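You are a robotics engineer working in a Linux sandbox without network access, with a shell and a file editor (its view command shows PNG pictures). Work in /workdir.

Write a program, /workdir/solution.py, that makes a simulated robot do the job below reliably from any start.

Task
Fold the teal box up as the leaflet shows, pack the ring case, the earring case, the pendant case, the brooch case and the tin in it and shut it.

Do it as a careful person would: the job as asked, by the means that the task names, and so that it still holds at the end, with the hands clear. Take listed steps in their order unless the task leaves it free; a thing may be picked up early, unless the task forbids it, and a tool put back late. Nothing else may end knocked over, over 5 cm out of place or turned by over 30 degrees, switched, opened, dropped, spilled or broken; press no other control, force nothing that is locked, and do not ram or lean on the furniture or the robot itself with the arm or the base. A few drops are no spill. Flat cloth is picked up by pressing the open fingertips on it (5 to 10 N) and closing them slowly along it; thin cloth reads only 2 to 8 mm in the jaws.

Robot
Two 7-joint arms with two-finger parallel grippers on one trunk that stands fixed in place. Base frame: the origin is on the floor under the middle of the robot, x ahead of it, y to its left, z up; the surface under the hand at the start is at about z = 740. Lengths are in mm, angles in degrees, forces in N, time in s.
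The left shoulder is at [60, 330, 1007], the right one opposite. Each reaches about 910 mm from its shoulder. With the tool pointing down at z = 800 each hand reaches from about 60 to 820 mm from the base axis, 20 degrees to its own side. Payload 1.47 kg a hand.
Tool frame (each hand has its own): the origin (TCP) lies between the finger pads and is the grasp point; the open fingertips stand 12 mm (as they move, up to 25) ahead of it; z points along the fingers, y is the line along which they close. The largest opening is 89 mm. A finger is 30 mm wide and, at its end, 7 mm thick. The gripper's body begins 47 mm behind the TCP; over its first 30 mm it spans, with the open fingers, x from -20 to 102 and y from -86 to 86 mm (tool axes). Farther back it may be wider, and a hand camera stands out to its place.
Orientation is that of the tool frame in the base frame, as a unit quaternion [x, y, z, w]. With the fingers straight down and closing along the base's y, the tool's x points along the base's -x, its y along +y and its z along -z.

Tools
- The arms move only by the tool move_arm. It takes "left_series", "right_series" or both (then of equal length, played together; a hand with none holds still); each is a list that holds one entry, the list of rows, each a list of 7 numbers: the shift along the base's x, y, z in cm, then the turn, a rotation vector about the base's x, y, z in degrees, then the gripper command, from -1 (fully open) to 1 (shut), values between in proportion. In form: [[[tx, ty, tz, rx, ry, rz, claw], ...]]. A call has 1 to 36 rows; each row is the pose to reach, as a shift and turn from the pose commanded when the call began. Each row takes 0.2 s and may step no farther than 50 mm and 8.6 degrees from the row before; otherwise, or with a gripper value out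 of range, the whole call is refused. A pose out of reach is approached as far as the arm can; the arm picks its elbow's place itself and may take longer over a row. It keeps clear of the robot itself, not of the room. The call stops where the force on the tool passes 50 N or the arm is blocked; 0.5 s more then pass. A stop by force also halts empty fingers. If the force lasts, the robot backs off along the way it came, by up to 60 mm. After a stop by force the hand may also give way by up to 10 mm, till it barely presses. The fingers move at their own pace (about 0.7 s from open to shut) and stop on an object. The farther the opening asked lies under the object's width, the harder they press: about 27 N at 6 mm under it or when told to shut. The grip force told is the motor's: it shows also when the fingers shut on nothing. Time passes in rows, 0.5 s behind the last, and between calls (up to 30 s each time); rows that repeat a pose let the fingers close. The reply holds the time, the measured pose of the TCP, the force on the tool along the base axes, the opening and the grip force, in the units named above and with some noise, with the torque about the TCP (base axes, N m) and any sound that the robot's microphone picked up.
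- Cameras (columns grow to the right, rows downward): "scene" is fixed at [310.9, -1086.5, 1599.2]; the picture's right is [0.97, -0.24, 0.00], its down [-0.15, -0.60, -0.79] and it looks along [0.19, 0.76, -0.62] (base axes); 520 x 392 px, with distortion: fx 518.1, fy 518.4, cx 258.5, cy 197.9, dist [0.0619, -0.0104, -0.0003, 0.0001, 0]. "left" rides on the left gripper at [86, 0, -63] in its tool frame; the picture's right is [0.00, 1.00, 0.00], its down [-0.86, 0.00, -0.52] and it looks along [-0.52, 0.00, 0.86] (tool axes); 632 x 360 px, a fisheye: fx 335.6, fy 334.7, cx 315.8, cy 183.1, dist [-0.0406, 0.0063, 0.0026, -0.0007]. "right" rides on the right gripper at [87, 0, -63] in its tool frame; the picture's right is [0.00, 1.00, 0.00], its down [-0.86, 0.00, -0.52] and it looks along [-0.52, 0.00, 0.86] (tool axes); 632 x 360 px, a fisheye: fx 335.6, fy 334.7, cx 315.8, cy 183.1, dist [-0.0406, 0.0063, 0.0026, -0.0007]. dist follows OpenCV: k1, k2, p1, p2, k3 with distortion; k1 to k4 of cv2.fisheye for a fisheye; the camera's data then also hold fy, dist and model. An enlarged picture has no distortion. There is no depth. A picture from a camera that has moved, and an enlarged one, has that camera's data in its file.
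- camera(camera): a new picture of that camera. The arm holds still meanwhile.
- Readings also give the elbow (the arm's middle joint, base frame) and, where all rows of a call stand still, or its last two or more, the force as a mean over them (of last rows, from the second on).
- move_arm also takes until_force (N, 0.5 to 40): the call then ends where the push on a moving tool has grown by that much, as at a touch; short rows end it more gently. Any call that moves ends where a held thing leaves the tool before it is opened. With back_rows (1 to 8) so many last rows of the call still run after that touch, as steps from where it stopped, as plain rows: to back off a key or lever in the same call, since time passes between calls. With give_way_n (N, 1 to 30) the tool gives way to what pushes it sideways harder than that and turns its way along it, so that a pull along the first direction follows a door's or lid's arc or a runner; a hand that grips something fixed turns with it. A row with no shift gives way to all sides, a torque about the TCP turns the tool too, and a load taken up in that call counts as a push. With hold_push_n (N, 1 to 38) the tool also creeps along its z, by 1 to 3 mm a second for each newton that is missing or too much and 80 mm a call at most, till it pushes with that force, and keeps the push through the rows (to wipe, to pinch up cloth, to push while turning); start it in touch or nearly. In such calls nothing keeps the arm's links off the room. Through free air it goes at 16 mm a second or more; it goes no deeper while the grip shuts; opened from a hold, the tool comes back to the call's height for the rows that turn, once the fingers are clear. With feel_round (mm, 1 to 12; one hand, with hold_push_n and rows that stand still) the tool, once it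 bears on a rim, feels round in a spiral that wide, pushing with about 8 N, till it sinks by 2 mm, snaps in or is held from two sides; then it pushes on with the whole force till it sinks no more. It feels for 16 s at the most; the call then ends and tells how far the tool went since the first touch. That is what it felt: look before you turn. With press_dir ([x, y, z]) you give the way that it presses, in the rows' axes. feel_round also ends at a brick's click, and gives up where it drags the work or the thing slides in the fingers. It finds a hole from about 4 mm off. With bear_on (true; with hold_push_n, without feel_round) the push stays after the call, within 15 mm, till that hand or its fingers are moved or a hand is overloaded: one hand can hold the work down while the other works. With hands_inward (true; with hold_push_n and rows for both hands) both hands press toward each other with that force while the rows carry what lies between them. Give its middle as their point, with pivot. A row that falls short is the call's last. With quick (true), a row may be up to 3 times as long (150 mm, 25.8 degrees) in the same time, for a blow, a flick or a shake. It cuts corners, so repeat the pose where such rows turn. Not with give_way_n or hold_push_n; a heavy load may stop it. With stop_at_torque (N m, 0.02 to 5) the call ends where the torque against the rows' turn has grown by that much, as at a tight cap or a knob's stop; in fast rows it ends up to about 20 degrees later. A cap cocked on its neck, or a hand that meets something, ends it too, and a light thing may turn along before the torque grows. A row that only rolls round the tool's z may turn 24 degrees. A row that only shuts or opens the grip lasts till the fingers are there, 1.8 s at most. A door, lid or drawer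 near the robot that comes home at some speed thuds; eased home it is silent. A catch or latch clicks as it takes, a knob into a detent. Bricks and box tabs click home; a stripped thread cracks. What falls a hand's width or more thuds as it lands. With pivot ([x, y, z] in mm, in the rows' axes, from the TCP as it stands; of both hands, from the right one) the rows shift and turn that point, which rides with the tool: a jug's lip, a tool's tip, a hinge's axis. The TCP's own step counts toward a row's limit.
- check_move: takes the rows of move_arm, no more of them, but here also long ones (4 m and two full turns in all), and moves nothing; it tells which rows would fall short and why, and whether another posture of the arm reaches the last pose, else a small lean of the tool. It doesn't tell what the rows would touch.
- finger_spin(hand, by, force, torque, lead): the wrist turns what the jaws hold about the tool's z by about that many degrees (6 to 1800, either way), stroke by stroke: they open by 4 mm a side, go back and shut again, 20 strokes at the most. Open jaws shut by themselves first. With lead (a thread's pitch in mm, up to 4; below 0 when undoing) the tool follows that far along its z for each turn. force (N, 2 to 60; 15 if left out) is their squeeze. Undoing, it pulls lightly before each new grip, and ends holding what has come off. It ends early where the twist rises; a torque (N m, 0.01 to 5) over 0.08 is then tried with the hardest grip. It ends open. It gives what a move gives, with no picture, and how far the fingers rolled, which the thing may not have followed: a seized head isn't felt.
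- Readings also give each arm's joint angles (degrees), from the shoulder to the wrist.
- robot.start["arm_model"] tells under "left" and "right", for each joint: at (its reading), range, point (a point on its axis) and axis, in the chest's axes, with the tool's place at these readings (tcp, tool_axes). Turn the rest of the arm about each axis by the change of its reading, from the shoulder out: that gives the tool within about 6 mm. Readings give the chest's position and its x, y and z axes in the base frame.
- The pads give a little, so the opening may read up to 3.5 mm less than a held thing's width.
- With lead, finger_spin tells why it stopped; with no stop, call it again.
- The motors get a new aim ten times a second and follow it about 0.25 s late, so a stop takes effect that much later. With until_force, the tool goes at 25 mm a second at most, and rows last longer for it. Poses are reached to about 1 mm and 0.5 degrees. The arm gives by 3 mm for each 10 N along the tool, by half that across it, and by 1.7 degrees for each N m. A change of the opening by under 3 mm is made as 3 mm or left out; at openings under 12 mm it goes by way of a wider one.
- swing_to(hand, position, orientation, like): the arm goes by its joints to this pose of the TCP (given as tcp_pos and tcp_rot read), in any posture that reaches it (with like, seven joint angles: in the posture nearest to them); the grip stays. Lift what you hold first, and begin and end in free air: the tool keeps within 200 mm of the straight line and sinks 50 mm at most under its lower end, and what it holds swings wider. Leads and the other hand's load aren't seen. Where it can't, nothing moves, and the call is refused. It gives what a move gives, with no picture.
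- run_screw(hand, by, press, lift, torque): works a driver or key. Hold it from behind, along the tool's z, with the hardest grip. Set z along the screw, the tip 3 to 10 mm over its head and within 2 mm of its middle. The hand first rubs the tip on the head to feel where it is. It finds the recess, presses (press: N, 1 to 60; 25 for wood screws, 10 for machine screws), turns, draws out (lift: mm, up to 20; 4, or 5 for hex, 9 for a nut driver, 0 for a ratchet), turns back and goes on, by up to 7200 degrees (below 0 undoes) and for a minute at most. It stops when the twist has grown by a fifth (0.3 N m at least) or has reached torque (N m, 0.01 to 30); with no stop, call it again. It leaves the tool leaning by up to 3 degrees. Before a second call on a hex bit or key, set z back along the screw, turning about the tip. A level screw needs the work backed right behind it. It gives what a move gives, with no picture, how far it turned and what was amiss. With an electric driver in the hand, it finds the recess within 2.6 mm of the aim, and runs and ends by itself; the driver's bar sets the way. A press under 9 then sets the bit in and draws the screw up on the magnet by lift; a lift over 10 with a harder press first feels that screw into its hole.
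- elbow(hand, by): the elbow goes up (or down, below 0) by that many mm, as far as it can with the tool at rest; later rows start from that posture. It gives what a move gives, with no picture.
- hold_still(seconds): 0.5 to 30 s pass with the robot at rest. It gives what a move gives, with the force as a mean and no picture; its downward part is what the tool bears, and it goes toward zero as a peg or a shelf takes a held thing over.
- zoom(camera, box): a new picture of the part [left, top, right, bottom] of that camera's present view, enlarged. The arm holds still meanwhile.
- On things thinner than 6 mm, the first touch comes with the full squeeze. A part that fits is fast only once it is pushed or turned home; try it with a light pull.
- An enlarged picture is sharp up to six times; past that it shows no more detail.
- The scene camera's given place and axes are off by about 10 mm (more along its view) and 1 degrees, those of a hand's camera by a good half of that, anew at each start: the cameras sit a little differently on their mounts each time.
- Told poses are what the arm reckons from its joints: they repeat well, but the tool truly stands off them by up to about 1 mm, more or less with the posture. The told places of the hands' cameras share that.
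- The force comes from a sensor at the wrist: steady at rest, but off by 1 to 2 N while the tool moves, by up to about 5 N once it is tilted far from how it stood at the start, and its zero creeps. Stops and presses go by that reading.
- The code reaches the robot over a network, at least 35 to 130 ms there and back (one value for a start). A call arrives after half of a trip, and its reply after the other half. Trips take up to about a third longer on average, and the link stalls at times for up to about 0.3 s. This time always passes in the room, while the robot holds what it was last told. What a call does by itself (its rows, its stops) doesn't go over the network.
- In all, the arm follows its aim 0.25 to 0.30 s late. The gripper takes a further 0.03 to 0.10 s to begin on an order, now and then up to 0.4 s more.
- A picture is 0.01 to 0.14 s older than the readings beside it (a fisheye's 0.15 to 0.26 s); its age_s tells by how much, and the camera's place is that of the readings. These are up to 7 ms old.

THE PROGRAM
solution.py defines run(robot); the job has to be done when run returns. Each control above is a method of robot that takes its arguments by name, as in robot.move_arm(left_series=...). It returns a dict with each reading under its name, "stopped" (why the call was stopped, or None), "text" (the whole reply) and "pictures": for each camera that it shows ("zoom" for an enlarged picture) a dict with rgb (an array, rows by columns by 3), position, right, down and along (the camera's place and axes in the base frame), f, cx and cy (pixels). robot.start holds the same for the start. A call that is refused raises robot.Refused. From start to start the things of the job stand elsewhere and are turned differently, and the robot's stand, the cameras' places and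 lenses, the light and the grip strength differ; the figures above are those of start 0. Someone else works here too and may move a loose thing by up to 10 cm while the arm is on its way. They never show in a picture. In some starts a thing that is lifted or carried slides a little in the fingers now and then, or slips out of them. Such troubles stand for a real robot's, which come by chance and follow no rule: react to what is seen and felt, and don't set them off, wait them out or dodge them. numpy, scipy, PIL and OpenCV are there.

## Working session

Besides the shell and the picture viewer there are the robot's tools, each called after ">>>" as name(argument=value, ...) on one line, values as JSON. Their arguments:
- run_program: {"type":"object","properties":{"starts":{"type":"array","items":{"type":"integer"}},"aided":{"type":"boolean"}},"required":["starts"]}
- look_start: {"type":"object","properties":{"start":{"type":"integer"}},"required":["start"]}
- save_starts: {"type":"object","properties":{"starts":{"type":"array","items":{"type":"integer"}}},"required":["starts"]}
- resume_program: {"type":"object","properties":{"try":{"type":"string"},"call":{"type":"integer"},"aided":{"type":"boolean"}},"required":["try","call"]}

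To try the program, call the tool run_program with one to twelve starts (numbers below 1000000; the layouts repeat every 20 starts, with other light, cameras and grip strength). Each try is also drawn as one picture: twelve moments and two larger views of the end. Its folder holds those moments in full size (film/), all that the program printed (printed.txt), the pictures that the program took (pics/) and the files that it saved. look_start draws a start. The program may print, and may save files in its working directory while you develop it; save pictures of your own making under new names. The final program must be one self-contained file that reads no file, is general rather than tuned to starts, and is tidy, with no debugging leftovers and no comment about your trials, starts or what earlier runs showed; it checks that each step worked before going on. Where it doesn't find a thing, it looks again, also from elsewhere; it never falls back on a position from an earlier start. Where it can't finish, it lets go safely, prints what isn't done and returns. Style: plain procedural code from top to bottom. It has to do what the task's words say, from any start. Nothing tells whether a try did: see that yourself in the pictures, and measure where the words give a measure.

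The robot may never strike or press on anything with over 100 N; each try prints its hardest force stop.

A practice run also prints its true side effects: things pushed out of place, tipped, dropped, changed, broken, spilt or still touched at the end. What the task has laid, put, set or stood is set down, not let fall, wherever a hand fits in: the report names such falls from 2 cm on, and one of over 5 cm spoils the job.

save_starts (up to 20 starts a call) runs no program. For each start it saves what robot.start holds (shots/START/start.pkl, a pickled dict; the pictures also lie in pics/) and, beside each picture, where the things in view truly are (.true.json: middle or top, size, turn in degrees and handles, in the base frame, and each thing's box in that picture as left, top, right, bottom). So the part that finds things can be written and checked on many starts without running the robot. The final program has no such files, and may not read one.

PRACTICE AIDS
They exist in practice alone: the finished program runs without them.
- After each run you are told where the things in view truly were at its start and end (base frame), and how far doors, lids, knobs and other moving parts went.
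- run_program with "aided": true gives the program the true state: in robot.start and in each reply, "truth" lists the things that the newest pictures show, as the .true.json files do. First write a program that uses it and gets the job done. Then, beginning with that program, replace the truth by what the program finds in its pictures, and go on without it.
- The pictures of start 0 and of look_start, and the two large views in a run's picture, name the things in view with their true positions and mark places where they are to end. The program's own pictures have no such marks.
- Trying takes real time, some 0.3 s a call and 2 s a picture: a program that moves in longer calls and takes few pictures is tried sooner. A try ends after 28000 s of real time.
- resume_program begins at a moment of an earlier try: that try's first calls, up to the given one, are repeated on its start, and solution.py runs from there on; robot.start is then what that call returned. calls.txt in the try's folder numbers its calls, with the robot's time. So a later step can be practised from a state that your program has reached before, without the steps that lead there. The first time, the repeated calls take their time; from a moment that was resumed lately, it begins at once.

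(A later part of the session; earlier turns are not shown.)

>>> run_program(starts=[115,116,117,104,120,227])

```text
start 115: the program ran to its end; ended at 1511 s after 913 calls; force stops 0; side effects: none; picture: runs/082_start115/film.png
truly, at the start (base frame, mm): teal box middle [590.0, -18.0, 741.0], turned 167.0 degrees; ring case middle [464.0, 269.0, 756.0], turned -93.0 degrees; teal box inside top [590.0, -20.0, 743.0], turned 167.0 degrees; earring case middle [612.0, 324.0, 753.0], turned 66.0 degrees; pendant case middle [805.0, 202.0, 753.0], turned 131.0 degrees; brooch case middle [624.0, -416.0, 754.0], turned 173.0 degrees; tin middle [742.0, -505.0, 752.0], turned -14.0 degrees; teal box right lid wing middle [424.0, -205.0, 741.0], turned to 0.0 degrees (shut 90.0, open 0.0); teal box right back ear middle [439.0, -94.0, 741.0], turned to 0.0 degrees (shut 90.0, open 0.0); teal box lid middle [541.0, -229.0, 741.0], turned to 0.0 degrees (shut 90.0, open 0.0); teal box back wall middle [565.0, -126.0, 741.0], turned to -0.0 degrees (shut 90.0, open 0.0); teal box lid flap middle [519.0, -327.0, 741.0], turned to 0.0 degrees (shut 90.0, open 0.0); teal box right front ear middle [487.0, 116.0, 741.0], turned to -0.0 degrees (shut 90.0, open 0.0); teal box right side middle [463.0, 11.0, 741.0], turned to 0.0 degrees (shut 90.0, open 0.0); teal box left lid wing middle [657.0, -259.0, 741.0], turned to 0.0 degrees (shut 90.0, open 0.0); teal box inner wall middle [629.0, 152.0, 741.0], turned to -0.0 degrees (shut 90.0, open 0.0)
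truly, at the end (base frame, mm): teal box wall top middle [518.0, 133.0, 800.0], turned to 88.2 degrees (shut 90.0, open 0.0); teal box front wall middle [517.0, 137.0, 771.0], turned to 89.5 degrees (shut 90.0, open 0.0); teal box back wall middle [554.0, -24.0, 771.0], turned to 87.9 degrees (shut 90.0, open 0.0); teal box lid flap middle [520.0, 125.0, 774.0], turned to 87.3 degrees (shut 90.0, open 0.0); teal box inner wall middle [519.0, 130.0, 771.0], turned to 91.1 degrees (shut 90.0, open 0.0); teal box lid middle [537.0, 50.0, 799.0], turned to 92.5 degrees (shut 90.0, open 0.0); teal box left lid wing middle [630.0, 74.0, 776.0], turned to 91.7 degrees (shut 90.0, open 0.0); teal box left side middle [635.0, 79.0, 771.0], turned to 89.3 degrees (shut 90.0, open 0.0); teal box right side middle [436.0, 34.0, 771.0], turned to 89.3 degrees (shut 90.0, open 0.0); leaflet middle [890.0, -170.0, 873.0], turned -91.0 degrees
truly, parts that move: teal box right lid wing turns from 90 (shut) to 0 (open) degrees: 0 at the start, 0 to 163.3 on the way, 90.7 at the end; teal box right back ear turns from 90 (shut) to 0 (open) degrees: 0 at the start, -16 to 172 on the way, 89.6 at the end; teal box lid turns from 90 (shut) to 0 (open) degrees: 0 at the start, -1 to 92.5 on the way, 92.5 at the end; teal box back wall turns from 90 (shut) to 0 (open) degrees: -0 at the start, -0.2 to 90.7 on the way, 87.9 at the end; teal box lid flap turns from 90 (shut) to 0 (open) degrees: 0 at the start, -8.3 to 120.9 on the way, 87.3 at the end; teal box right front ear turns from 90 (shut) to 0 (open) degrees: -0 at the start, -16.1 to 147.9 on the way, 89.6 at the end; teal box right side turns from 90 (shut) to 0 (open) degrees: 0 at the start, 0 to 142.4 on the way, 89.3 at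 the end; teal box left lid wing turns from 90 (shut) to 0 (open) degrees: 0 at the start, 0 to 164.8 on the way, 91.7 at the end
The box is folded, packed and shut.

start 116: the program ran to its end; ended at 1351 s after 843 calls; force stops 0; side effects: none; picture: runs/082_start116/film.png
truly, at the start (base frame, mm): teal box middle [372.0, 113.0, 741.0], turned -166.0 degrees; ring case middle [565.0, 391.0, 756.0], turned 112.0 degrees; teal box inside top [373.0, 112.0, 743.0], turned -166.0 degrees; earring case middle [477.0, 438.0, 753.0], turned 127.0 degrees; pendant case middle [662.0, 388.0, 753.0], turned -45.0 degrees; brooch case middle [358.0, -344.0, 754.0], turned -86.0 degrees; tin middle [463.0, -275.0, 752.0], turned 33.0 degrees; teal box lid middle [426.0, -96.0, 741.0], turned to 0.0 degrees (shut 90.0, open 0.0); teal box left lid wing middle [543.0, -70.0, 741.0], turned to 0.0 degrees (shut 90.0, open 0.0); teal box back wall middle [400.0, 6.0, 741.0], turned to -0.0 degrees (shut 90.0, open 0.0); teal box lid flap middle [451.0, -194.0, 741.0], turned to 0.0 degrees (shut 90.0, open 0.0); teal box left back ear middle [525.0, 42.0, 741.0], turned to 0.0 degrees (shut 90.0, open 0.0); teal box wall top middle [336.0, 252.0, 741.0], turned to -0.0 degrees (shut 90.0, open 0.0); teal box right lid wing middle [311.0, -129.0, 741.0], turned to 0.0 degrees (shut 90.0, open 0.0); teal box inner wall middle [329.0, 283.0, 741.0], turned to -0.0 degrees (shut 90.0, open 0.0); teal box front wall middle [345.0, 221.0, 741.0], turned to -0.0 degrees (shut 90.0, open 0.0)
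truly, at the end (base frame, mm): teal box wall top middle [432.0, 234.0, 800.0], turned to 87.2 degrees (shut 90.0, open 0.0); teal box front wall middle [432.0, 237.0, 771.0], turned to 89.5 degrees (shut 90.0, open 0.0); teal box back wall middle [397.0, 76.0, 771.0], turned to 87.9 degrees (shut 90.0, open 0.0); teal box inner wall middle [431.0, 230.0, 771.0], turned to 92.1 degrees (shut 90.0, open 0.0); teal box lid flap middle [430.0, 226.0, 773.0], turned to 87.0 degrees (shut 90.0, open 0.0); teal box lid middle [413.0, 150.0, 798.0], turned to 92.9 degrees (shut 90.0, open 0.0); teal box right lid wing middle [320.0, 174.0, 776.0], turned to 90.9 degrees (shut 90.0, open 0.0); teal box left lid wing middle [508.0, 133.0, 776.0], turned to 90.9 degrees (shut 90.0, open 0.0); teal box right side middle [315.0, 179.0, 771.0], turned to 89.4 degrees (shut 90.0, open 0.0); teal box left side middle [514.0, 135.0, 771.0], turned to 89.4 degrees (shut 90.0, open 0.0); leaflet middle [722.0, 97.0, 873.0], turned -83.0 degrees
truly, parts that move: teal box lid turns from 90 (shut) to 0 (open) degrees: 0 at the start, -1.1 to 92.9 on the way, 92.9 at the end; teal box left lid wing turns from 90 (shut) to 0 (open) degrees: 0 at the start, 0 to 164 on the way, 90.9 at the end; teal box back wall turns from 90 (shut) to 0 (open) degrees: -0 at the start, -0 to 90.6 on the way, 87.9 at the end; teal box lid flap turns from 90 (shut) to 0 (open) degrees: 0 at the start, -9 to 120.1 on the way, 87 at the end; teal box left back ear turns from 90 (shut) to 0 (open) degrees: 0 at the start, -11.5 to 172 on the way, 89.6 at the end; teal box wall top turns from 90 (shut) to 0 (open) degrees: -0 at the start, -0.1 to 88.7 on the way, 87.2 at the end; teal box right lid wing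 turns from 90 (shut) to 0 (open) degrees: 0 at the start, 0 to 163.6 on the way, 90.9 at the end; teal box inner wall turns from 90 (shut) to 0 (open) degrees: -0 at the start, -0 to 121.9 on the way, 92.1 at the end
The box is folded, packed and shut.

start 117: the program ran to its end; ended at 1631 s after 1026 calls; force stops 0; side effects: none; picture: runs/082_start117/film.png
truly, at the start (base frame, mm): teal box middle [562.0, -4.0, 741.0], turned 9.0 degrees; ring case middle [654.0, 409.0, 756.0], turned -147.0 degrees; teal box inside top [561.0, -2.0, 743.0], turned 9.0 degrees; earring case middle [428.0, 422.0, 753.0], turned 85.0 degrees; pendant case middle [804.0, 329.0, 753.0], turned -77.0 degrees; brooch case middle [425.0, -283.0, 754.0], turned -139.0 degrees; tin middle [567.0, -428.0, 752.0], turned 141.0 degrees; teal box left front ear middle [450.0, -131.0, 741.0], turned to -0.0 degrees (shut 90.0, open 0.0); teal box left side middle [433.0, -25.0, 741.0], turned to 0.0 degrees (shut 90.0, open 0.0); teal box front wall middle [580.0, -113.0, 741.0], turned to -0.0 degrees (shut 90.0, open 0.0); teal box wall top middle [585.0, -145.0, 741.0], turned to -0.0 degrees (shut 90.0, open 0.0); teal box inner wall middle [590.0, -177.0, 741.0], turned to -0.0 degrees (shut 90.0, open 0.0); teal box left lid wing middle [408.0, 193.0, 741.0], turned to 0.0 degrees (shut 90.0, open 0.0); teal box left back ear middle [415.0, 81.0, 741.0], turned to 0.0 degrees (shut 90.0, open 0.0); teal box lid flap middle [510.0, 309.0, 741.0], turned to 0.0 degrees (shut 90.0, open 0.0); teal box lid middle [527.0, 209.0, 741.0], turned to 0.0 degrees (shut 90.0, open 0.0)
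truly, at the end (base frame, mm): teal box wall top middle [527.0, -96.0, 800.0], turned to 87.7 degrees (shut 90.0, open 0.0); teal box front wall middle [527.0, -99.0, 771.0], turned to 89.5 degrees (shut 90.0, open 0.0); teal box back wall middle [530.0, 65.0, 771.0], turned to 87.9 degrees (shut 90.0, open 0.0); teal box inner wall middle [527.0, -92.0, 771.0], turned to 91.6 degrees (shut 90.0, open 0.0); teal box lid flap middle [527.0, -88.0, 773.0], turned to 86.9 degrees (shut 90.0, open 0.0); teal box lid middle [529.0, -10.0, 798.0], turned to 92.9 degrees (shut 90.0, open 0.0); teal box right lid wing middle [625.0, -16.0, 776.0], turned to 91.7 degrees (shut 90.0, open 0.0); teal box left side middle [427.0, -15.0, 771.0], turned to 89.4 degrees (shut 90.0, open 0.0); teal box right side middle [630.0, -20.0, 771.0], turned to 89.4 degrees (shut 90.0, open 0.0); leaflet middle [862.0, 43.0, 873.0], turned -93.0 degrees; filigree ring middle [500.0, -475.0, 745.0], turned -3.0 degrees; plain band middle [557.0, -490.0, 745.0], turned -162.0 degrees; filigree ring middle [615.0, -500.0, 745.0], turned -70.0 degrees; filigree ring middle [673.0, -480.0, 745.0], turned -95.0 degrees; rough signet middle [517.0, -545.0, 745.0], turned 64.0 degrees; filigree ring middle [580.0, -555.0, 745.0], turned -28.0 degrees
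truly, parts that move: teal box left front ear turns from 90 (shut) to 0 (open) degrees: -0 at the start, -10.8 to 146.9 on the way, 89.6 at the end; teal box left side turns from 90 (shut) to 0 (open) degrees: 0 at the start, 0 to 140.1 on the way, 89.4 at the end; teal box front wall turns from 90 (shut) to 0 (open) degrees: -0 at the start, -0 to 92.1 on the way, 89.5 at the end; teal box wall top turns from 90 (shut) to 0 (open) degrees: -0 at the start, -0.1 to 89 on the way, 87.7 at the end; teal box inner wall turns from 90 (shut) to 0 (open) degrees: -0 at the start, -0 to 122 on the way, 91.6 at the end; teal box left lid wing turns from 90 (shut) to 0 (open) degrees: 0 at the start, 0 to 164.4 on the way, 91.4 at the end; teal box left back ear turns from 90 (shut) to 0 (open) degrees: 0 at the start, -10.8 to 172 on the way, 89.6 at the end; teal box lid flap turns from 90 (shut) to 0 (open) degrees: 0 at the start, -9 to 122.1 on the way, 86.9 at the end
near side: a panel could not be lifted off the table
The box is folded, packed and shut.

start 104: the program ran to its end; ended at 1191 s after 725 calls; force stops 0; side effects: none; picture: runs/082_start104/film.png
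truly, at the start (base frame, mm): teal box middle [460.0, -3.0, 741.0], turned 177.0 degrees; ring case middle [637.0, 226.0, 756.0], turned -110.0 degrees; teal box inside top [460.0, -5.0, 743.0], turned 177.0 degrees; earring case middle [371.0, 267.0, 753.0], turned 66.0 degrees; pendant case middle [543.0, 330.0, 753.0], turned 66.0 degrees; brooch case middle [317.0, -428.0, 754.0], turned -131.0 degrees; tin middle [581.0, -401.0, 752.0], turned -26.0 degrees; teal box inner wall middle [469.0, 172.0, 741.0], turned to -0.0 degrees (shut 90.0, open 0.0); teal box wall top middle [467.0, 140.0, 741.0], turned to -0.0 degrees (shut 90.0, open 0.0); teal box lid middle [449.0, -219.0, 741.0], turned to 0.0 degrees (shut 90.0, open 0.0); teal box front wall middle [466.0, 108.0, 741.0], turned to -0.0 degrees (shut 90.0, open 0.0); teal box back wall middle [454.0, -114.0, 741.0], turned to -0.0 degrees (shut 90.0, open 0.0); teal box right lid wing middle [329.0, -216.0, 741.0], turned to 0.0 degrees (shut 90.0, open 0.0); teal box right front ear middle [335.0, 111.0, 741.0], turned to -0.0 degrees (shut 90.0, open 0.0); teal box lid flap middle [443.0, -320.0, 741.0], turned to 0.0 degrees (shut 90.0, open 0.0); teal box right back ear middle [324.0, -104.0, 741.0], turned to 0.0 degrees (shut 90.0, open 0.0)
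truly, at the end (base frame, mm): teal box wall top middle [458.0, 80.0, 800.0], turned to 88.3 degrees (shut 90.0, open 0.0); teal box front wall middle [458.0, 84.0, 771.0], turned to 89.5 degrees (shut 90.0, open 0.0); teal box back wall middle [462.0, -81.0, 771.0], turned to 87.9 degrees (shut 90.0, open 0.0); teal box inner wall middle [458.0, 77.0, 771.0], turned to 91.0 degrees (shut 90.0, open 0.0); teal box lid flap middle [459.0, 72.0, 773.0], turned to 86.9 degrees (shut 90.0, open 0.0); teal box lid middle [460.0, -5.0, 798.0], turned to 92.9 degrees (shut 90.0, open 0.0); teal box right lid wing middle [364.0, -4.0, 776.0], turned to 91.2 degrees (shut 90.0, open 0.0); teal box left side middle [562.0, 4.0, 771.0], turned to 89.4 degrees (shut 90.0, open 0.0); teal box right side middle [358.0, -1.0, 771.0], turned to 89.4 degrees (shut 90.0, open 0.0); leaflet middle [756.0, -72.0, 873.0], turned -86.0 degrees; filigree ring middle [400.0, -525.0, 745.0], turned -3.0 degrees; plain band middle [457.0, -540.0, 745.0], turned -162.0 degrees; filigree ring middle [573.0, -530.0, 745.0], turned -95.0 degrees; filigree ring middle [515.0, -550.0, 745.0], turned -70.0 degrees
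truly, parts that move: teal box inner wall turns from 90 (shut) to 0 (open) degrees: -0 at the start, -0 to 122.2 on the way, 91 at the end; teal box wall top turns from 90 (shut) to 0 (open) degrees: -0 at the start, -0.1 to 89.5 on the way, 88.3 at the end; teal box lid turns from 90 (shut) to 0 (open) degrees: 0 at the start, -1.2 to 92.9 on the way, 92.9 at the end; teal box front wall turns from 90 (shut) to 0 (open) degrees: -0 at the start, -0 to 91.6 on the way, 89.5 at the end; teal box back wall turns from 90 (shut) to 0 (open) degrees: -0 at the start, -0 to 90.6 on the way, 87.9 at the end; teal box right lid wing turns from 90 (shut) to 0 (open) degrees: 0 at the start, 0 to 163.6 on the way, 91.2 at the end; teal box right front ear turns from 90 (shut) to 0 (open) degrees: -0 at the start, -23.2 to 149.9 on the way, 89.6 at the end; teal box lid flap turns from 90 (shut) to 0 (open) degrees: 0 at the start, -8.3 to 120.7 on the way, 86.9 at the end
The box is folded, packed and shut.

start 120: the program ran to its end; ended at 1399 s after 824 calls; force stops 0; side effects: none; picture: runs/082_start120/film.png
truly, at the start (base frame, mm): teal box middle [536.0, 15.0, 741.0], turned 177.0 degrees; ring case middle [496.0, 320.0, 756.0], turned 15.0 degrees; teal box inside top [536.0, 14.0, 743.0], turned 177.0 degrees; earring case middle [749.0, 296.0, 753.0], turned 25.0 degrees; pendant case middle [498.0, 411.0, 753.0], turned 91.0 degrees; brooch case middle [573.0, -449.0, 754.0], turned -118.0 degrees; tin middle [664.0, -342.0, 752.0], turned 113.0 degrees; teal box right front ear middle [410.0, 129.0, 741.0], turned to -0.0 degrees (shut 90.0, open 0.0); teal box wall top middle [542.0, 158.0, 741.0], turned to -0.0 degrees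 (shut 90.0, open 0.0); teal box inner wall middle [544.0, 190.0, 741.0], turned to -0.0 degrees (shut 90.0, open 0.0); teal box front wall middle [541.0, 126.0, 741.0], turned to -0.0 degrees (shut 90.0, open 0.0); teal box right side middle [405.0, 21.0, 741.0], turned to 0.0 degrees (shut 90.0, open 0.0); teal box right back ear middle [401.0, -86.0, 741.0], turned to 0.0 degrees (shut 90.0, open 0.0); teal box left front ear middle [671.0, 117.0, 741.0], turned to -0.0 degrees (shut 90.0, open 0.0); teal box right lid wing middle [407.0, -199.0, 741.0], turned to 0.0 degrees (shut 90.0, open 0.0); teal box back wall middle [531.0, -95.0, 741.0], turned to -0.0 degrees (shut 90.0, open 0.0)
truly, at the end (base frame, mm): teal box wall top middle [528.0, 130.0, 800.0], turned to 88.6 degrees (shut 90.0, open 0.0); teal box front wall middle [528.0, 133.0, 771.0], turned to 89.5 degrees (shut 90.0, open 0.0); teal box back wall middle [533.0, -32.0, 771.0], turned to 87.9 degrees (shut 90.0, open 0.0); teal box inner wall middle [528.0, 126.0, 771.0], turned to 90.7 degrees (shut 90.0, open 0.0); teal box lid flap middle [528.0, 121.0, 773.0], turned to 86.9 degrees (shut 90.0, open 0.0); teal box lid middle [531.0, 44.0, 798.0], turned to 92.9 degrees (shut 90.0, open 0.0); teal box right lid wing middle [434.0, 44.0, 776.0], turned to 91.6 degrees (shut 90.0, open 0.0); teal box left lid wing middle [627.0, 50.0, 776.0], turned to 91.6 degrees (shut 90.0, open 0.0); teal box left side middle [632.0, 54.0, 771.0], turned to 89.4 degrees (shut 90.0, open 0.0); teal box right side middle [429.0, 48.0, 771.0], turned to 89.4 degrees (shut 90.0, open 0.0); leaflet middle [883.0, -121.0, 873.0], turned -85.0 degrees
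truly, parts that move: teal box right front ear turns from 90 (shut) to 0 (open) degrees: -0 at the start, -21.9 to 149.2 on the way, 89.6 at the end; teal box wall top turns from 90 (shut) to 0 (open) degrees: -0 at the start, -0 to 90.1 on the way, 88.6 at the end; teal box inner wall turns from 90 (shut) to 0 (open) degrees: -0 at the start, -0 to 122.2 on the way, 90.7 at the end; teal box front wall turns from 90 (shut) to 0 (open) degrees: -0 at the start, -0 to 91.1 on the way, 89.5 at the end; teal box right side turns from 90 (shut) to 0 (open) degrees: 0 at the start, 0 to 144.6 on the way, 89.4 at the end; teal box right back ear turns from 90 (shut) to 0 (open) degrees: 0 at the start, -21.8 to 172 on the way, 89.6 at the end; teal box left front ear turns from 90 (shut) to 0 (open) degrees: -0 at the start, -11.7 to 148.5 on the way, 89.6 at the end; teal box right lid wing turns from 90 (shut) to 0 (open) degrees: 0 at the start, 0 to 164.3 on the way, 91.6 at the end
The box is folded, packed and shut.

start 227: the program ran to its end; ended at 1274 s after 771 calls; force stops 0; side effects: none; picture: runs/082_start227/film.png
truly, at the start (base frame, mm): teal box middle [437.0, 48.0, 741.0], turned -167.0 degrees; ring case middle [444.0, 479.0, 756.0], turned -6.0 degrees; teal box inside top [437.0, 46.0, 743.0], turned -167.0 degrees; earring case middle [617.0, 229.0, 753.0], turned -26.0 degrees; pendant case middle [685.0, 365.0, 753.0], turned 107.0 degrees; brooch case middle [419.0, -348.0, 754.0], turned 108.0 degrees; tin middle [552.0, -414.0, 752.0], turned 148.0 degrees; teal box back wall middle [462.0, -60.0, 741.0], turned to -0.0 degrees (shut 90.0, open 0.0); teal box lid middle [486.0, -163.0, 741.0], turned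 to 0.0 degrees (shut 90.0, open 0.0); teal box right back ear middle [334.0, -86.0, 741.0], turned to 0.0 degrees (shut 90.0, open 0.0); teal box right lid wing middle [370.0, -193.0, 741.0], turned to 0.0 degrees (shut 90.0, open 0.0); teal box wall top middle [404.0, 187.0, 741.0], turned to -0.0 degrees (shut 90.0, open 0.0); teal box inner wall middle [397.0, 218.0, 741.0], turned to -0.0 degrees (shut 90.0, open 0.0); teal box left back ear middle [588.0, -27.0, 741.0], turned to 0.0 degrees (shut 90.0, open 0.0); teal box front wall middle [412.0, 156.0, 741.0], turned to -0.0 degrees (shut 90.0, open 0.0); teal box left lid wing middle [603.0, -139.0, 741.0], turned to 0.0 degrees (shut 90.0, open 0.0)
truly, at the end (base frame, mm): teal box wall top middle [454.0, 157.0, 800.0], turned to 88.3 degrees (shut 90.0, open 0.0); teal box back wall middle [467.0, -4.0, 771.0], turned to 87.9 degrees (shut 90.0, open 0.0); teal box front wall middle [453.0, 160.0, 771.0], turned to 89.5 degrees (shut 90.0, open 0.0); teal box inner wall middle [454.0, 153.0, 771.0], turned to 91.0 degrees (shut 90.0, open 0.0); teal box lid flap middle [454.0, 149.0, 773.0], turned to 86.9 degrees (shut 90.0, open 0.0); teal box lid middle [461.0, 72.0, 798.0], turned to 92.9 degrees (shut 90.0, open 0.0); teal box right lid wing middle [364.0, 67.0, 776.0], turned to 91.0 degrees (shut 90.0, open 0.0); teal box left lid wing middle [556.0, 83.0, 776.0], turned to 92.8 degrees (shut 90.0, open 0.0); teal box right side middle [359.0, 70.0, 771.0], turned to 89.4 degrees (shut 90.0, open 0.0); teal box left side middle [562.0, 87.0, 771.0], turned to 89.4 degrees (shut 90.0, open 0.0); leaflet middle [783.0, -26.0, 873.0], turned -92.0 degrees
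truly, parts that move: teal box back wall turns from 90 (shut) to 0 (open) degrees: -0 at the start, -0.1 to 90.6 on the way, 87.9 at the end; teal box lid turns from 90 (shut) to 0 (open) degrees: 0 at the start, -1.1 to 92.9 on the way, 92.9 at the end; teal box right back ear turns from 90 (shut) to 0 (open) degrees: 0 at the start, -16.9 to 172 on the way, 89.6 at the end; teal box right lid wing turns from 90 (shut) to 0 (open) degrees: 0 at the start, 0 to 163.4 on the way, 91 at the end; teal box wall top turns from 90 (shut) to 0 (open) degrees: -0 at the start, -0.1 to 89.2 on the way, 88.3 at the end; teal box inner wall turns from 90 (shut) to 0 (open) degrees: -0 at the start, -0 to 121.5 on the way, 91 at the end; teal box left back ear turns from 90 (shut) to 0 (open) degrees: 0 at the start, -12.6 to 172 on the way, 89.6 at the end; teal box front wall turns from 90 (shut) to 0 (open) degrees: -0 at the start, -0 to 92.4 on the way, 89.5 at the end
The box is folded, packed and shut.
```

```bash
cd /workdir; cmp solution.py runs/082_start115/solution.py && echo same
```

```text
same
```

>>> run_program(starts=[246,308,409,513,611,734])

```text
start 246: the program ran to its end; ended at 1243 s after 738 calls; force stops 0; side effects: none; picture: runs/083_start246/film.png
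truly, at the start (base frame, mm): teal box middle [469.0, 32.0, 741.0], turned -170.0 degrees; ring case middle [411.0, 324.0, 756.0], turned 31.0 degrees; teal box inside top [469.0, 31.0, 743.0], turned -170.0 degrees; earring case middle [678.0, 279.0, 753.0], turned -80.0 degrees; pendant case middle [483.0, 422.0, 753.0], turned 101.0 degrees; brooch case middle [647.0, -339.0, 754.0], turned -13.0 degrees; tin middle [653.0, -247.0, 752.0], turned -63.0 degrees; teal box right back ear middle [359.0, -96.0, 741.0], turned to 0.0 degrees (shut 90.0, open 0.0); teal box inner wall middle [438.0, 205.0, 741.0], turned to -0.0 degrees (shut 90.0, open 0.0); teal box wall top middle [444.0, 173.0, 741.0], turned to -0.0 degrees (shut 90.0, open 0.0); teal box right side middle [340.0, 10.0, 741.0], turned to 0.0 degrees (shut 90.0, open 0.0); teal box back wall middle [488.0, -77.0, 741.0], turned to -0.0 degrees (shut 90.0, open 0.0); teal box front wall middle [449.0, 141.0, 741.0], turned to -0.0 degrees (shut 90.0, open 0.0); teal box right lid wing middle [389.0, -205.0, 741.0], turned to 0.0 degrees (shut 90.0, open 0.0); teal box lid middle [506.0, -181.0, 741.0], turned to 0.0 degrees (shut 90.0, open 0.0); teal box right front ear middle [321.0, 116.0, 741.0], turned to -0.0 degrees (shut 90.0, open 0.0)
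truly, at the end (base frame, mm): teal box wall top middle [501.0, 154.0, 800.0], turned to 87.9 degrees (shut 90.0, open 0.0); teal box back wall middle [503.0, -7.0, 771.0], turned to 87.9 degrees (shut 90.0, open 0.0); teal box front wall middle [501.0, 157.0, 771.0], turned to 89.5 degrees (shut 90.0, open 0.0); teal box inner wall middle [501.0, 150.0, 771.0], turned to 91.4 degrees (shut 90.0, open 0.0); teal box lid flap middle [501.0, 145.0, 773.0], turned to 87.0 degrees (shut 90.0, open 0.0); teal box lid middle [502.0, 68.0, 798.0], turned to 92.9 degrees (shut 90.0, open 0.0); teal box right lid wing middle [405.0, 70.0, 776.0], turned to 90.9 degrees (shut 90.0, open 0.0); teal box left lid wing middle [598.0, 72.0, 776.0], turned to 92.0 degrees (shut 90.0, open 0.0); teal box right side middle [400.0, 74.0, 771.0], turned to 89.4 degrees (shut 90.0, open 0.0); teal box left side middle [604.0, 76.0, 771.0], turned to 89.4 degrees (shut 90.0, open 0.0); leaflet middle [857.0, -54.0, 873.0], turned -83.0 degrees
truly, parts that move: teal box right back ear turns from 90 (shut) to 0 (open) degrees: 0 at the start, -15.5 to 172 on the way, 89.6 at the end; teal box inner wall turns from 90 (shut) to 0 (open) degrees: -0 at the start, -0 to 122.3 on the way, 91.4 at the end; teal box wall top turns from 90 (shut) to 0 (open) degrees: -0 at the start, -0.1 to 89 on the way, 87.9 at the end; teal box right side turns from 90 (shut) to 0 (open) degrees: 0 at the start, 0 to 142.2 on the way, 89.4 at the end; teal box back wall turns from 90 (shut) to 0 (open) degrees: -0 at the start, -0 to 90.6 on the way, 87.9 at the end; teal box front wall turns from 90 (shut) to 0 (open) degrees: -0 at the start, -0 to 90.9 on the way, 89.5 at the end; teal box right lid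 wing turns from 90 (shut) to 0 (open) degrees: 0 at the start, 0 to 162.9 on the way, 90.9 at the end; teal box lid turns from 90 (shut) to 0 (open) degrees: 0 at the start, -1 to 92.9 on the way, 92.9 at the end
The box is folded, packed and shut.

start 308: the program ran to its end; ended at 1263 s after 758 calls; force stops 0; side effects: none; picture: runs/083_start308/film.png
truly, at the start (base frame, mm): teal box middle [459.0, 77.0, 741.0], turned 149.0 degrees; ring case middle [541.0, 325.0, 756.0], turned 97.0 degrees; teal box inside top [458.0, 76.0, 743.0], turned 149.0 degrees; earring case middle [349.0, 383.0, 753.0], turned 30.0 degrees; pendant case middle [709.0, 295.0, 753.0], turned -10.0 degrees; brooch case middle [451.0, -358.0, 754.0], turned 22.0 degrees; tin middle [561.0, -358.0, 752.0], turned -71.0 degrees; teal box left lid wing middle [447.0, -173.0, 741.0], turned to 0.0 degrees (shut 90.0, open 0.0); teal box lid middle [347.0, -108.0, 741.0], turned to 0.0 degrees (shut 90.0, open 0.0); teal box left back ear middle [515.0, -82.0, 741.0], turned to 0.0 degrees (shut 90.0, open 0.0); teal box right front ear middle [403.0, 237.0, 741.0], turned to -0.0 degrees (shut 90.0, open 0.0); teal box back wall middle [401.0, -18.0, 741.0], turned to -0.0 degrees (shut 90.0, open 0.0); teal box lid flap middle [295.0, -194.0, 741.0], turned to 0.0 degrees (shut 90.0, open 0.0); teal box wall top middle [533.0, 200.0, 741.0], turned to -0.0 degrees (shut 90.0, open 0.0); teal box front wall middle [516.0, 172.0, 741.0], turned to -0.0 degrees (shut 90.0, open 0.0); teal box inner wall middle [549.0, 227.0, 741.0], turned to -0.0 degrees (shut 90.0, open 0.0)
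truly, at the end (base frame, mm): teal box wall top middle [492.0, 205.0, 800.0], turned to 88.5 degrees (shut 90.0, open 0.0); teal box front wall middle [493.0, 208.0, 771.0], turned to 89.5 degrees (shut 90.0, open 0.0); teal box back wall middle [453.0, 48.0, 771.0], turned to 87.9 degrees (shut 90.0, open 0.0); teal box lid flap middle [490.0, 197.0, 774.0], turned to 87.4 degrees (shut 90.0, open 0.0); teal box inner wall middle [491.0, 201.0, 771.0], turned to 90.8 degrees (shut 90.0, open 0.0); teal box lid middle [471.0, 122.0, 799.0], turned to 92.5 degrees (shut 90.0, open 0.0); teal box left lid wing middle [566.0, 101.0, 777.0], turned to 91.5 degrees (shut 90.0, open 0.0); teal box right side middle [374.0, 153.0, 771.0], turned to 89.3 degrees (shut 90.0, open 0.0); teal box left side middle [572.0, 104.0, 771.0], turned to 89.3 degrees (shut 90.0, open 0.0); leaflet middle [786.0, -118.0, 873.0], turned -90.0 degrees
truly, parts that move: teal box left lid wing turns from 90 (shut) to 0 (open) degrees: 0 at the start, 0 to 164.9 on the way, 91.5 at the end; teal box lid turns from 90 (shut) to 0 (open) degrees: 0 at the start, -1 to 92.5 on the way, 92.5 at the end; teal box left back ear turns from 90 (shut) to 0 (open) degrees: 0 at the start, -14.8 to 172 on the way, 89.6 at the end; teal box right front ear turns from 90 (shut) to 0 (open) degrees: -0 at the start, -15.2 to 147.9 on the way, 89.6 at the end; teal box back wall turns from 90 (shut) to 0 (open) degrees: -0 at the start, -0 to 90.7 on the way, 87.9 at the end; teal box lid flap turns from 90 (shut) to 0 (open) degrees: 0 at the start, -8.5 to 118.2 on the way, 87.4 at the end; teal box wall top turns from 90 (shut) to 0 (open) degrees: -0 at the start, -0.1 to 89.9 on the way, 88.5 at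 the end; teal box front wall turns from 90 (shut) to 0 (open) degrees: -0 at the start, -0 to 91.1 on the way, 89.5 at the end
The box is folded, packed and shut.

start 409: the program ran to its end; ended at 1350 s after 812 calls; force stops 0; side effects: none; picture: runs/083_start409/film.png
truly, at the start (base frame, mm): teal box middle [440.0, 136.0, 741.0], turned -177.0 degrees; ring case middle [339.0, 507.0, 756.0], turned -158.0 degrees; teal box inside top [441.0, 134.0, 743.0], turned -177.0 degrees; earring case middle [260.0, 360.0, 753.0], turned -21.0 degrees; pendant case middle [582.0, 417.0, 753.0], turned -13.0 degrees; brooch case middle [378.0, -307.0, 754.0], turned 80.0 degrees; tin middle [503.0, -321.0, 752.0], turned 11.0 degrees; teal box inner wall middle [432.0, 311.0, 741.0], turned to -0.0 degrees (shut 90.0, open 0.0); teal box lid middle [451.0, -80.0, 741.0], turned to 0.0 degrees (shut 90.0, open 0.0); teal box wall top middle [433.0, 279.0, 741.0], turned to -0.0 degrees (shut 90.0, open 0.0); teal box front wall middle [435.0, 247.0, 741.0], turned to -0.0 degrees (shut 90.0, open 0.0); teal box back wall middle [446.0, 25.0, 741.0], turned to -0.0 degrees (shut 90.0, open 0.0); teal box lid flap middle [456.0, -181.0, 741.0], turned to 0.0 degrees (shut 90.0, open 0.0); teal box left lid wing middle [571.0, -77.0, 741.0], turned to 0.0 degrees (shut 90.0, open 0.0); teal box right lid wing middle [332.0, -89.0, 741.0], turned to 0.0 degrees (shut 90.0, open 0.0); teal box left front ear middle [565.0, 250.0, 741.0], turned to -0.0 degrees (shut 90.0, open 0.0)
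truly, at the end (base frame, mm): teal box wall top middle [427.0, 247.0, 800.0], turned to 87.5 degrees (shut 90.0, open 0.0); teal box front wall middle [427.0, 250.0, 771.0], turned to 89.5 degrees (shut 90.0, open 0.0); teal box back wall middle [431.0, 86.0, 771.0], turned to 87.9 degrees (shut 90.0, open 0.0); teal box inner wall middle [427.0, 243.0, 771.0], turned to 91.7 degrees (shut 90.0, open 0.0); teal box lid flap middle [427.0, 239.0, 773.0], turned to 86.9 degrees (shut 90.0, open 0.0); teal box lid middle [429.0, 162.0, 798.0], turned to 92.9 degrees (shut 90.0, open 0.0); teal box right lid wing middle [332.0, 162.0, 776.0], turned to 91.2 degrees (shut 90.0, open 0.0); teal box left lid wing middle [525.0, 167.0, 776.0], turned to 91.1 degrees (shut 90.0, open 0.0); teal box right side middle [327.0, 166.0, 771.0], turned to 89.4 degrees (shut 90.0, open 0.0); teal box left side middle [531.0, 171.0, 771.0], turned to 89.4 degrees (shut 90.0, open 0.0); leaflet middle [749.0, 26.0, 873.0], turned -97.0 degrees
truly, parts that move: teal box inner wall turns from 90 (shut) to 0 (open) degrees: -0 at the start, -0 to 121.8 on the way, 91.7 at the end; teal box lid turns from 90 (shut) to 0 (open) degrees: 0 at the start, -1 to 92.9 on the way, 92.9 at the end; teal box wall top turns from 90 (shut) to 0 (open) degrees: -0 at the start, -0.1 to 88.8 on the way, 87.5 at the end; teal box front wall turns from 90 (shut) to 0 (open) degrees: -0 at the start, -0 to 91.2 on the way, 89.5 at the end; teal box back wall turns from 90 (shut) to 0 (open) degrees: -0 at the start, -0 to 90.6 on the way, 87.9 at the end; teal box lid flap turns from 90 (shut) to 0 (open) degrees: 0 at the start, -8.9 to 119.8 on the way, 86.9 at the end; teal box left lid wing turns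 from 90 (shut) to 0 (open) degrees: 0 at the start, 0 to 164.3 on the way, 91.1 at the end; teal box right lid wing turns from 90 (shut) to 0 (open) degrees: 0 at the start, 0 to 163.6 on the way, 91.2 at the end
The box is folded, packed and shut.

start 513: the program ran to its end; ended at 1419 s after 877 calls; force stops 0; side effects: none; picture: runs/083_start513/film.png
truly, at the start (base frame, mm): teal box middle [612.0, 1.0, 741.0], turned 158.0 degrees; ring case middle [657.0, 426.0, 756.0], turned 0.0 degrees; teal box inside top [611.0, -1.0, 743.0], turned 158.0 degrees; earring case middle [644.0, 281.0, 753.0], turned -44.0 degrees; pendant case middle [502.0, 246.0, 753.0], turned -34.0 degrees; brooch case middle [772.0, -283.0, 754.0], turned -109.0 degrees; tin middle [482.0, -394.0, 752.0], turned 123.0 degrees; teal box right lid wing middle [419.0, -158.0, 741.0], turned to 0.0 degrees (shut 90.0, open 0.0); teal box right back ear middle [450.0, -50.0, 741.0], turned to 0.0 degrees (shut 90.0, open 0.0); teal box lid middle [531.0, -200.0, 741.0], turned to 0.0 degrees (shut 90.0, open 0.0); teal box back wall middle [570.0, -102.0, 741.0], turned to -0.0 degrees (shut 90.0, open 0.0); teal box right front ear middle [531.0, 149.0, 741.0], turned to -0.0 degrees (shut 90.0, open 0.0); teal box lid flap middle [493.0, -293.0, 741.0], turned to 0.0 degrees (shut 90.0, open 0.0); teal box right side middle [490.0, 50.0, 741.0], turned to 0.0 degrees (shut 90.0, open 0.0); teal box left lid wing middle [640.0, -248.0, 741.0], turned to 0.0 degrees (shut 90.0, open 0.0); teal box left back ear middle [692.0, -148.0, 741.0], turned to 0.0 degrees (shut 90.0, open 0.0)
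truly, at the end (base frame, mm): teal box wall top middle [509.0, 116.0, 800.0], turned to 87.5 degrees (shut 90.0, open 0.0); teal box back wall middle [549.0, -40.0, 771.0], turned to 87.9 degrees (shut 90.0, open 0.0); teal box front wall middle [508.0, 120.0, 771.0], turned to 89.5 degrees (shut 90.0, open 0.0); teal box inner wall middle [510.0, 113.0, 771.0], turned to 91.8 degrees (shut 90.0, open 0.0); teal box lid flap middle [511.0, 108.0, 773.0], turned to 87.0 degrees (shut 90.0, open 0.0); teal box lid middle [530.0, 33.0, 798.0], turned to 92.9 degrees (shut 90.0, open 0.0); teal box left lid wing middle [623.0, 60.0, 776.0], turned to 91.3 degrees (shut 90.0, open 0.0); teal box right side middle [430.0, 15.0, 771.0], turned to 89.4 degrees (shut 90.0, open 0.0); teal box left side middle [627.0, 65.0, 771.0], turned to 89.4 degrees (shut 90.0, open 0.0); leaflet middle [900.0, 29.0, 873.0], turned -99.0 degrees
truly, parts that move: teal box right lid wing turns from 90 (shut) to 0 (open) degrees: 0 at the start, 0 to 163.3 on the way, 90.7 at the end; teal box right back ear turns from 90 (shut) to 0 (open) degrees: 0 at the start, -15 to 172 on the way, 89.6 at the end; teal box lid turns from 90 (shut) to 0 (open) degrees: 0 at the start, -0.9 to 92.9 on the way, 92.9 at the end; teal box back wall turns from 90 (shut) to 0 (open) degrees: -0 at the start, -0.1 to 90.6 on the way, 87.9 at the end; teal box right front ear turns from 90 (shut) to 0 (open) degrees: -0 at the start, -15 to 148.2 on the way, 89.6 at the end; teal box lid flap turns from 90 (shut) to 0 (open) degrees: 0 at the start, -8.3 to 118.7 on the way, 87 at the end; teal box right side turns from 90 (shut) to 0 (open) degrees: 0 at the start, 0 to 142.1 on the way, 89.4 at the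 end; teal box left lid wing turns from 90 (shut) to 0 (open) degrees: 0 at the start, 0 to 164.5 on the way, 91.3 at the end
The box is folded, packed and shut.

start 611: the program ran to its end; ended at 1382 s after 828 calls; force stops 0; side effects: none; picture: runs/083_start611/film.png
truly, at the start (base frame, mm): teal box middle [443.0, 122.0, 741.0], turned -172.0 degrees; ring case middle [556.0, 416.0, 756.0], turned -99.0 degrees; teal box inside top [443.0, 120.0, 743.0], turned -172.0 degrees; earring case middle [427.0, 449.0, 753.0], turned -153.0 degrees; pendant case middle [635.0, 248.0, 753.0], turned 90.0 degrees; brooch case middle [564.0, -309.0, 754.0], turned 91.0 degrees; tin middle [325.0, -228.0, 752.0], turned 158.0 degrees; teal box lid middle [472.0, -93.0, 741.0], turned to 0.0 degrees (shut 90.0, open 0.0); teal box lid flap middle [486.0, -193.0, 741.0], turned to 0.0 degrees (shut 90.0, open 0.0); teal box right lid wing middle [354.0, -112.0, 741.0], turned to 0.0 degrees (shut 90.0, open 0.0); teal box back wall middle [458.0, 12.0, 741.0], turned to -0.0 degrees (shut 90.0, open 0.0); teal box inner wall middle [419.0, 295.0, 741.0], turned to -0.0 degrees (shut 90.0, open 0.0); teal box left lid wing middle [591.0, -80.0, 741.0], turned to 0.0 degrees (shut 90.0, open 0.0); teal box wall top middle [424.0, 263.0, 741.0], turned to -0.0 degrees (shut 90.0, open 0.0); teal box right back ear middle [328.0, -3.0, 741.0], turned to 0.0 degrees (shut 90.0, open 0.0); teal box front wall middle [428.0, 231.0, 741.0], turned to -0.0 degrees (shut 90.0, open 0.0)
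truly, at the end (base frame, mm): teal box wall top middle [481.0, 200.0, 800.0], turned to 87.3 degrees (shut 90.0, open 0.0); teal box back wall middle [468.0, 39.0, 771.0], turned to 87.9 degrees (shut 90.0, open 0.0); teal box front wall middle [481.0, 203.0, 771.0], turned to 89.5 degrees (shut 90.0, open 0.0); teal box inner wall middle [481.0, 196.0, 771.0], turned to 92.0 degrees (shut 90.0, open 0.0); teal box lid flap middle [480.0, 192.0, 773.0], turned to 87.0 degrees (shut 90.0, open 0.0); teal box lid middle [474.0, 115.0, 798.0], turned to 92.9 degrees (shut 90.0, open 0.0); teal box right lid wing middle [378.0, 125.0, 776.0], turned to 91.3 degrees (shut 90.0, open 0.0); teal box right side middle [373.0, 130.0, 771.0], turned to 89.4 degrees (shut 90.0, open 0.0); teal box left side middle [576.0, 114.0, 771.0], turned to 89.4 degrees (shut 90.0, open 0.0); leaflet middle [800.0, 106.0, 873.0], turned -98.0 degrees
truly, parts that move: teal box lid turns from 90 (shut) to 0 (open) degrees: 0 at the start, -1.1 to 92.9 on the way, 92.9 at the end; teal box lid flap turns from 90 (shut) to 0 (open) degrees: 0 at the start, -9.1 to 120.3 on the way, 87 at the end; teal box right lid wing turns from 90 (shut) to 0 (open) degrees: 0 at the start, 0 to 163.6 on the way, 91.3 at the end; teal box back wall turns from 90 (shut) to 0 (open) degrees: -0 at the start, -0 to 90.6 on the way, 87.9 at the end; teal box inner wall turns from 90 (shut) to 0 (open) degrees: -0 at the start, -0 to 122.5 on the way, 92 at the end; teal box left lid wing turns from 90 (shut) to 0 (open) degrees: 0 at the start, 0 to 166.6 on the way, 92.4 at the end; teal box wall top turns from 90 (shut) to 0 (open) degrees: -0 at the start, -0.1 to 88.9 on the way, 87.3 at the end;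 teal box right back ear turns from 90 (shut) to 0 (open) degrees: 0 at the start, -14 to 172 on the way, 89.6 at the end
The box is folded, packed and shut.

start 734: the program ran to its end; ended at 1502 s after 909 calls; force stops 0; side effects: none; picture: runs/083_start734/film.png
truly, at the start (base frame, mm): teal box middle [625.0, 97.0, 741.0], turned 171.0 degrees; ring case middle [735.0, 397.0, 756.0], turned -9.0 degrees; teal box inside top [625.0, 95.0, 743.0], turned 171.0 degrees; earring case middle [521.0, 460.0, 753.0], turned -72.0 degrees; pendant case middle [821.0, 387.0, 753.0], turned -166.0 degrees; brooch case middle [638.0, -311.0, 754.0], turned 177.0 degrees; tin middle [731.0, -310.0, 752.0], turned 22.0 degrees; teal box right front ear middle [514.0, 224.0, 741.0], turned to -0.0 degrees (shut 90.0, open 0.0); teal box right lid wing middle [472.0, -101.0, 741.0], turned to 0.0 degrees (shut 90.0, open 0.0); teal box right back ear middle [479.0, 12.0, 741.0], turned to 0.0 degrees (shut 90.0, open 0.0); teal box inner wall middle [653.0, 270.0, 741.0], turned to -0.0 degrees (shut 90.0, open 0.0); teal box right side middle [496.0, 118.0, 741.0], turned to 0.0 degrees (shut 90.0, open 0.0); teal box wall top middle [648.0, 238.0, 741.0], turned to -0.0 degrees (shut 90.0, open 0.0); teal box front wall middle [643.0, 206.0, 741.0], turned to -0.0 degrees (shut 90.0, open 0.0); teal box lid middle [590.0, -117.0, 741.0], turned to 0.0 degrees (shut 90.0, open 0.0); teal box back wall middle [607.0, -12.0, 741.0], turned to -0.0 degrees (shut 90.0, open 0.0)
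truly, at the end (base frame, mm): teal box wall top middle [563.0, 135.0, 800.0], turned to 87.9 degrees (shut 90.0, open 0.0); teal box front wall middle [563.0, 139.0, 771.0], turned to 89.5 degrees (shut 90.0, open 0.0); teal box back wall middle [547.0, -25.0, 771.0], turned to 87.9 degrees (shut 90.0, open 0.0); teal box inner wall middle [563.0, 132.0, 771.0], turned to 91.4 degrees (shut 90.0, open 0.0); teal box lid flap middle [562.0, 127.0, 773.0], turned to 87.0 degrees (shut 90.0, open 0.0); teal box lid middle [554.0, 50.0, 798.0], turned to 92.9 degrees (shut 90.0, open 0.0); teal box right lid wing middle [459.0, 63.0, 776.0], turned to 91.0 degrees (shut 90.0, open 0.0); teal box right side middle [454.0, 67.0, 771.0], turned to 89.4 degrees (shut 90.0, open 0.0); teal box left side middle [656.0, 47.0, 771.0], turned to 89.4 degrees (shut 90.0, open 0.0); filigree ring middle [550.0, -425.0, 745.0], turned -3.0 degrees; plain band middle [607.0, -440.0, 745.0], turned -162.0 degrees; leaflet middle [948.0, 116.0, 873.0], turned -91.0 degrees; filigree ring middle [665.0, -450.0, 745.0], turned -70.0 degrees; filigree ring middle [723.0, -430.0, 745.0], turned -95.0 degrees
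truly, parts that move: teal box right front ear turns from 90 (shut) to 0 (open) degrees: -0 at the start, -16 to 148.2 on the way, 89.6 at the end; teal box right lid wing turns from 90 (shut) to 0 (open) degrees: 0 at the start, 0 to 163 on the way, 91 at the end; teal box right back ear turns from 90 (shut) to 0 (open) degrees: 0 at the start, -15.9 to 172 on the way, 89.6 at the end; teal box inner wall turns from 90 (shut) to 0 (open) degrees: -0 at the start, -0 to 121.8 on the way, 91.4 at the end; teal box right side turns from 90 (shut) to 0 (open) degrees: 0 at the start, 0 to 142.3 on the way, 89.4 at the end; teal box wall top turns from 90 (shut) to 0 (open) degrees: -0 at the start, -0.1 to 89.3 on the way, 87.9 at the end; teal box front wall turns from 90 (shut) to 0 (open) degrees: -0 at the start, -0 to 91 on the way, 89.5 at the end; teal box lid turns from 90 (shut) to 0 (open) degrees: 0 at the start, -1.1 to 92.9 on the way, 92.9 at the end
The box is folded, packed and shut.
```

```bash
cd /workdir && cmp solution.py runs/082_start115/solution.py && echo same; ls -d runs/08[23]_*; for d in runs/08[23]_start*; do echo "== $d"; cat $d/printed.txt | tail -5; grep -n -i -E "left the tool|slid|slip|thud" $d/calls.txt | cut -c1-160; wc -l $d/calls.txt; done
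```

```text
same
runs/082_start104
runs/082_start115
runs/082_start116
runs/082_start117
runs/082_start120
runs/082_start227
runs/083_start246
runs/083_start308
runs/083_start409
runs/083_start513
runs/083_start611
runs/083_start734
== runs/082_start104
The box is folded, packed and shut.
725 runs/082_start104/calls.txt
== runs/082_start115
The box is folded, packed and shut.
913 runs/082_start115/calls.txt
== runs/082_start116
The box is folded, packed and shut.
843 runs/082_start116/calls.txt
== runs/082_start117
near side: a panel could not be lifted off the table
The box is folded, packed and shut.
1026 runs/082_start117/calls.txt
== runs/082_start120
The box is folded, packed and shut.
824 runs/082_start120/calls.txt
== runs/082_start227
The box is folded, packed and shut.
771 runs/082_start227/calls.txt
== runs/083_start246
The box is folded, packed and shut.
738 runs/083_start246/calls.txt
== runs/083_start308
The box is folded, packed and shut.
758 runs/083_start308/calls.txt
== runs/083_start409
The box is folded, packed and shut.
812 runs/083_start409/calls.txt
== runs/083_start513
The box is folded, packed and shut.
877 runs/083_start513/calls.txt
== runs/083_start611
The box is folded, packed and shut.
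828 runs/083_start611/calls.txt
== runs/083_start734
The box is folded, packed and shut.
909 runs/083_start734/calls.txt
```

```bash
cd /workdir && ls runs/082_start115 runs/082_start115/film; ls runs/082_start115/pics | tail -30; wc -l solution.py
```

```text
runs/082_start115:
calls.txt
film
film.png
pics
printed.txt
solution.py

runs/082_start115/film:
00_0s.png
01_47s.png
02_97s.png
03_145s.png
04_223s.png
05_353s.png
06_553s.png
07_719s.png
08_890s.png
09_1040s.png
10_1282s.png
11_1511s.png
879_right.json
879_right.png
885_left.json
885_left.png
886_right.json
886_right.png
892_left.json
892_left.png
893_right.json
893_right.png
896_right.json
896_right.png
905_left.json
905_left.png
906_right.json
906_right.png
908_right.json
908_right.png
914_left.json
914_left.png
915_right.json
915_right.png
920_left.json
920_left.png
921_right.json
921_right.png
977_left.json
977_left.png
978_right.json
978_right.png
1612 solution.py
```

```bash
cd /workdir && head -20 runs/082_start115/calls.txt | cut -c1-250; echo ...; tail -30 runs/082_start115/calls.txt | cut -c1-200; for d in runs/08[23]_start*; do echo "== $d"; grep -i -E "stop" $d/calls.txt | sed 's/.*stop/stop/' | cut -c1-80 | sort | uniq -c | sort -rn | head -8; done
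```

```text
1 3.0 s move_arm
2 5.1 s swing_to
3 7.5 s swing_to
4 7.7 s camera
5 9.5 s swing_to
6 10.7 s move_arm
7 10.8 s camera
8 14.7 s swing_to
9 15.9 s move_arm
10 16.0 s camera
11 18.4 s swing_to
12 19.6 s move_arm
13 19.8 s camera
14 19.9 s camera
15 21.6 s swing_to
16 22.8 s move_arm
17 22.9 s camera
18 26.7 s swing_to
19 27.9 s move_arm
20 28.1 s camera
...
884 1457.3 s move_arm
885 1458.7 s move_arm
886 1459.9 s move_arm
887 1461.2 s move_arm
888 1470.0 s move_arm
889 1475.5 s move_arm
890 1476.7 s move_arm
891 1477.9 s move_arm
892 1479.2 s move_arm
893 1481.2 s move_arm
894 1482.4 s move_arm
895 1483.7 s move_arm
896 1484.9 s move_arm
897 1486.5 s move_arm
898 1489.0 s move_arm
899 1491.4 s move_arm
900 1492.6 s move_arm
901 1493.9 s move_arm
902 1495.1 s move_arm
903 1496.3 s move_arm
904 1498.8 s move_arm
905 1500.6 s move_arm
906 1502.4 s move_arm
907 1504.2 s move_arm
908 1507.1 s swing_to
909 1508.4 s move_arm
910 1509.8 s swing_to
911 1511.0 s move_arm
912 1511.1 s camera
913 1511.3 s camera
== runs/082_start104
== runs/082_start115
== runs/082_start116
== runs/082_start117
== runs/082_start120
== runs/082_start227
== runs/083_start246
== runs/083_start308
== runs/083_start409
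== runs/083_start513
== runs/083_start611
== runs/083_start734
```

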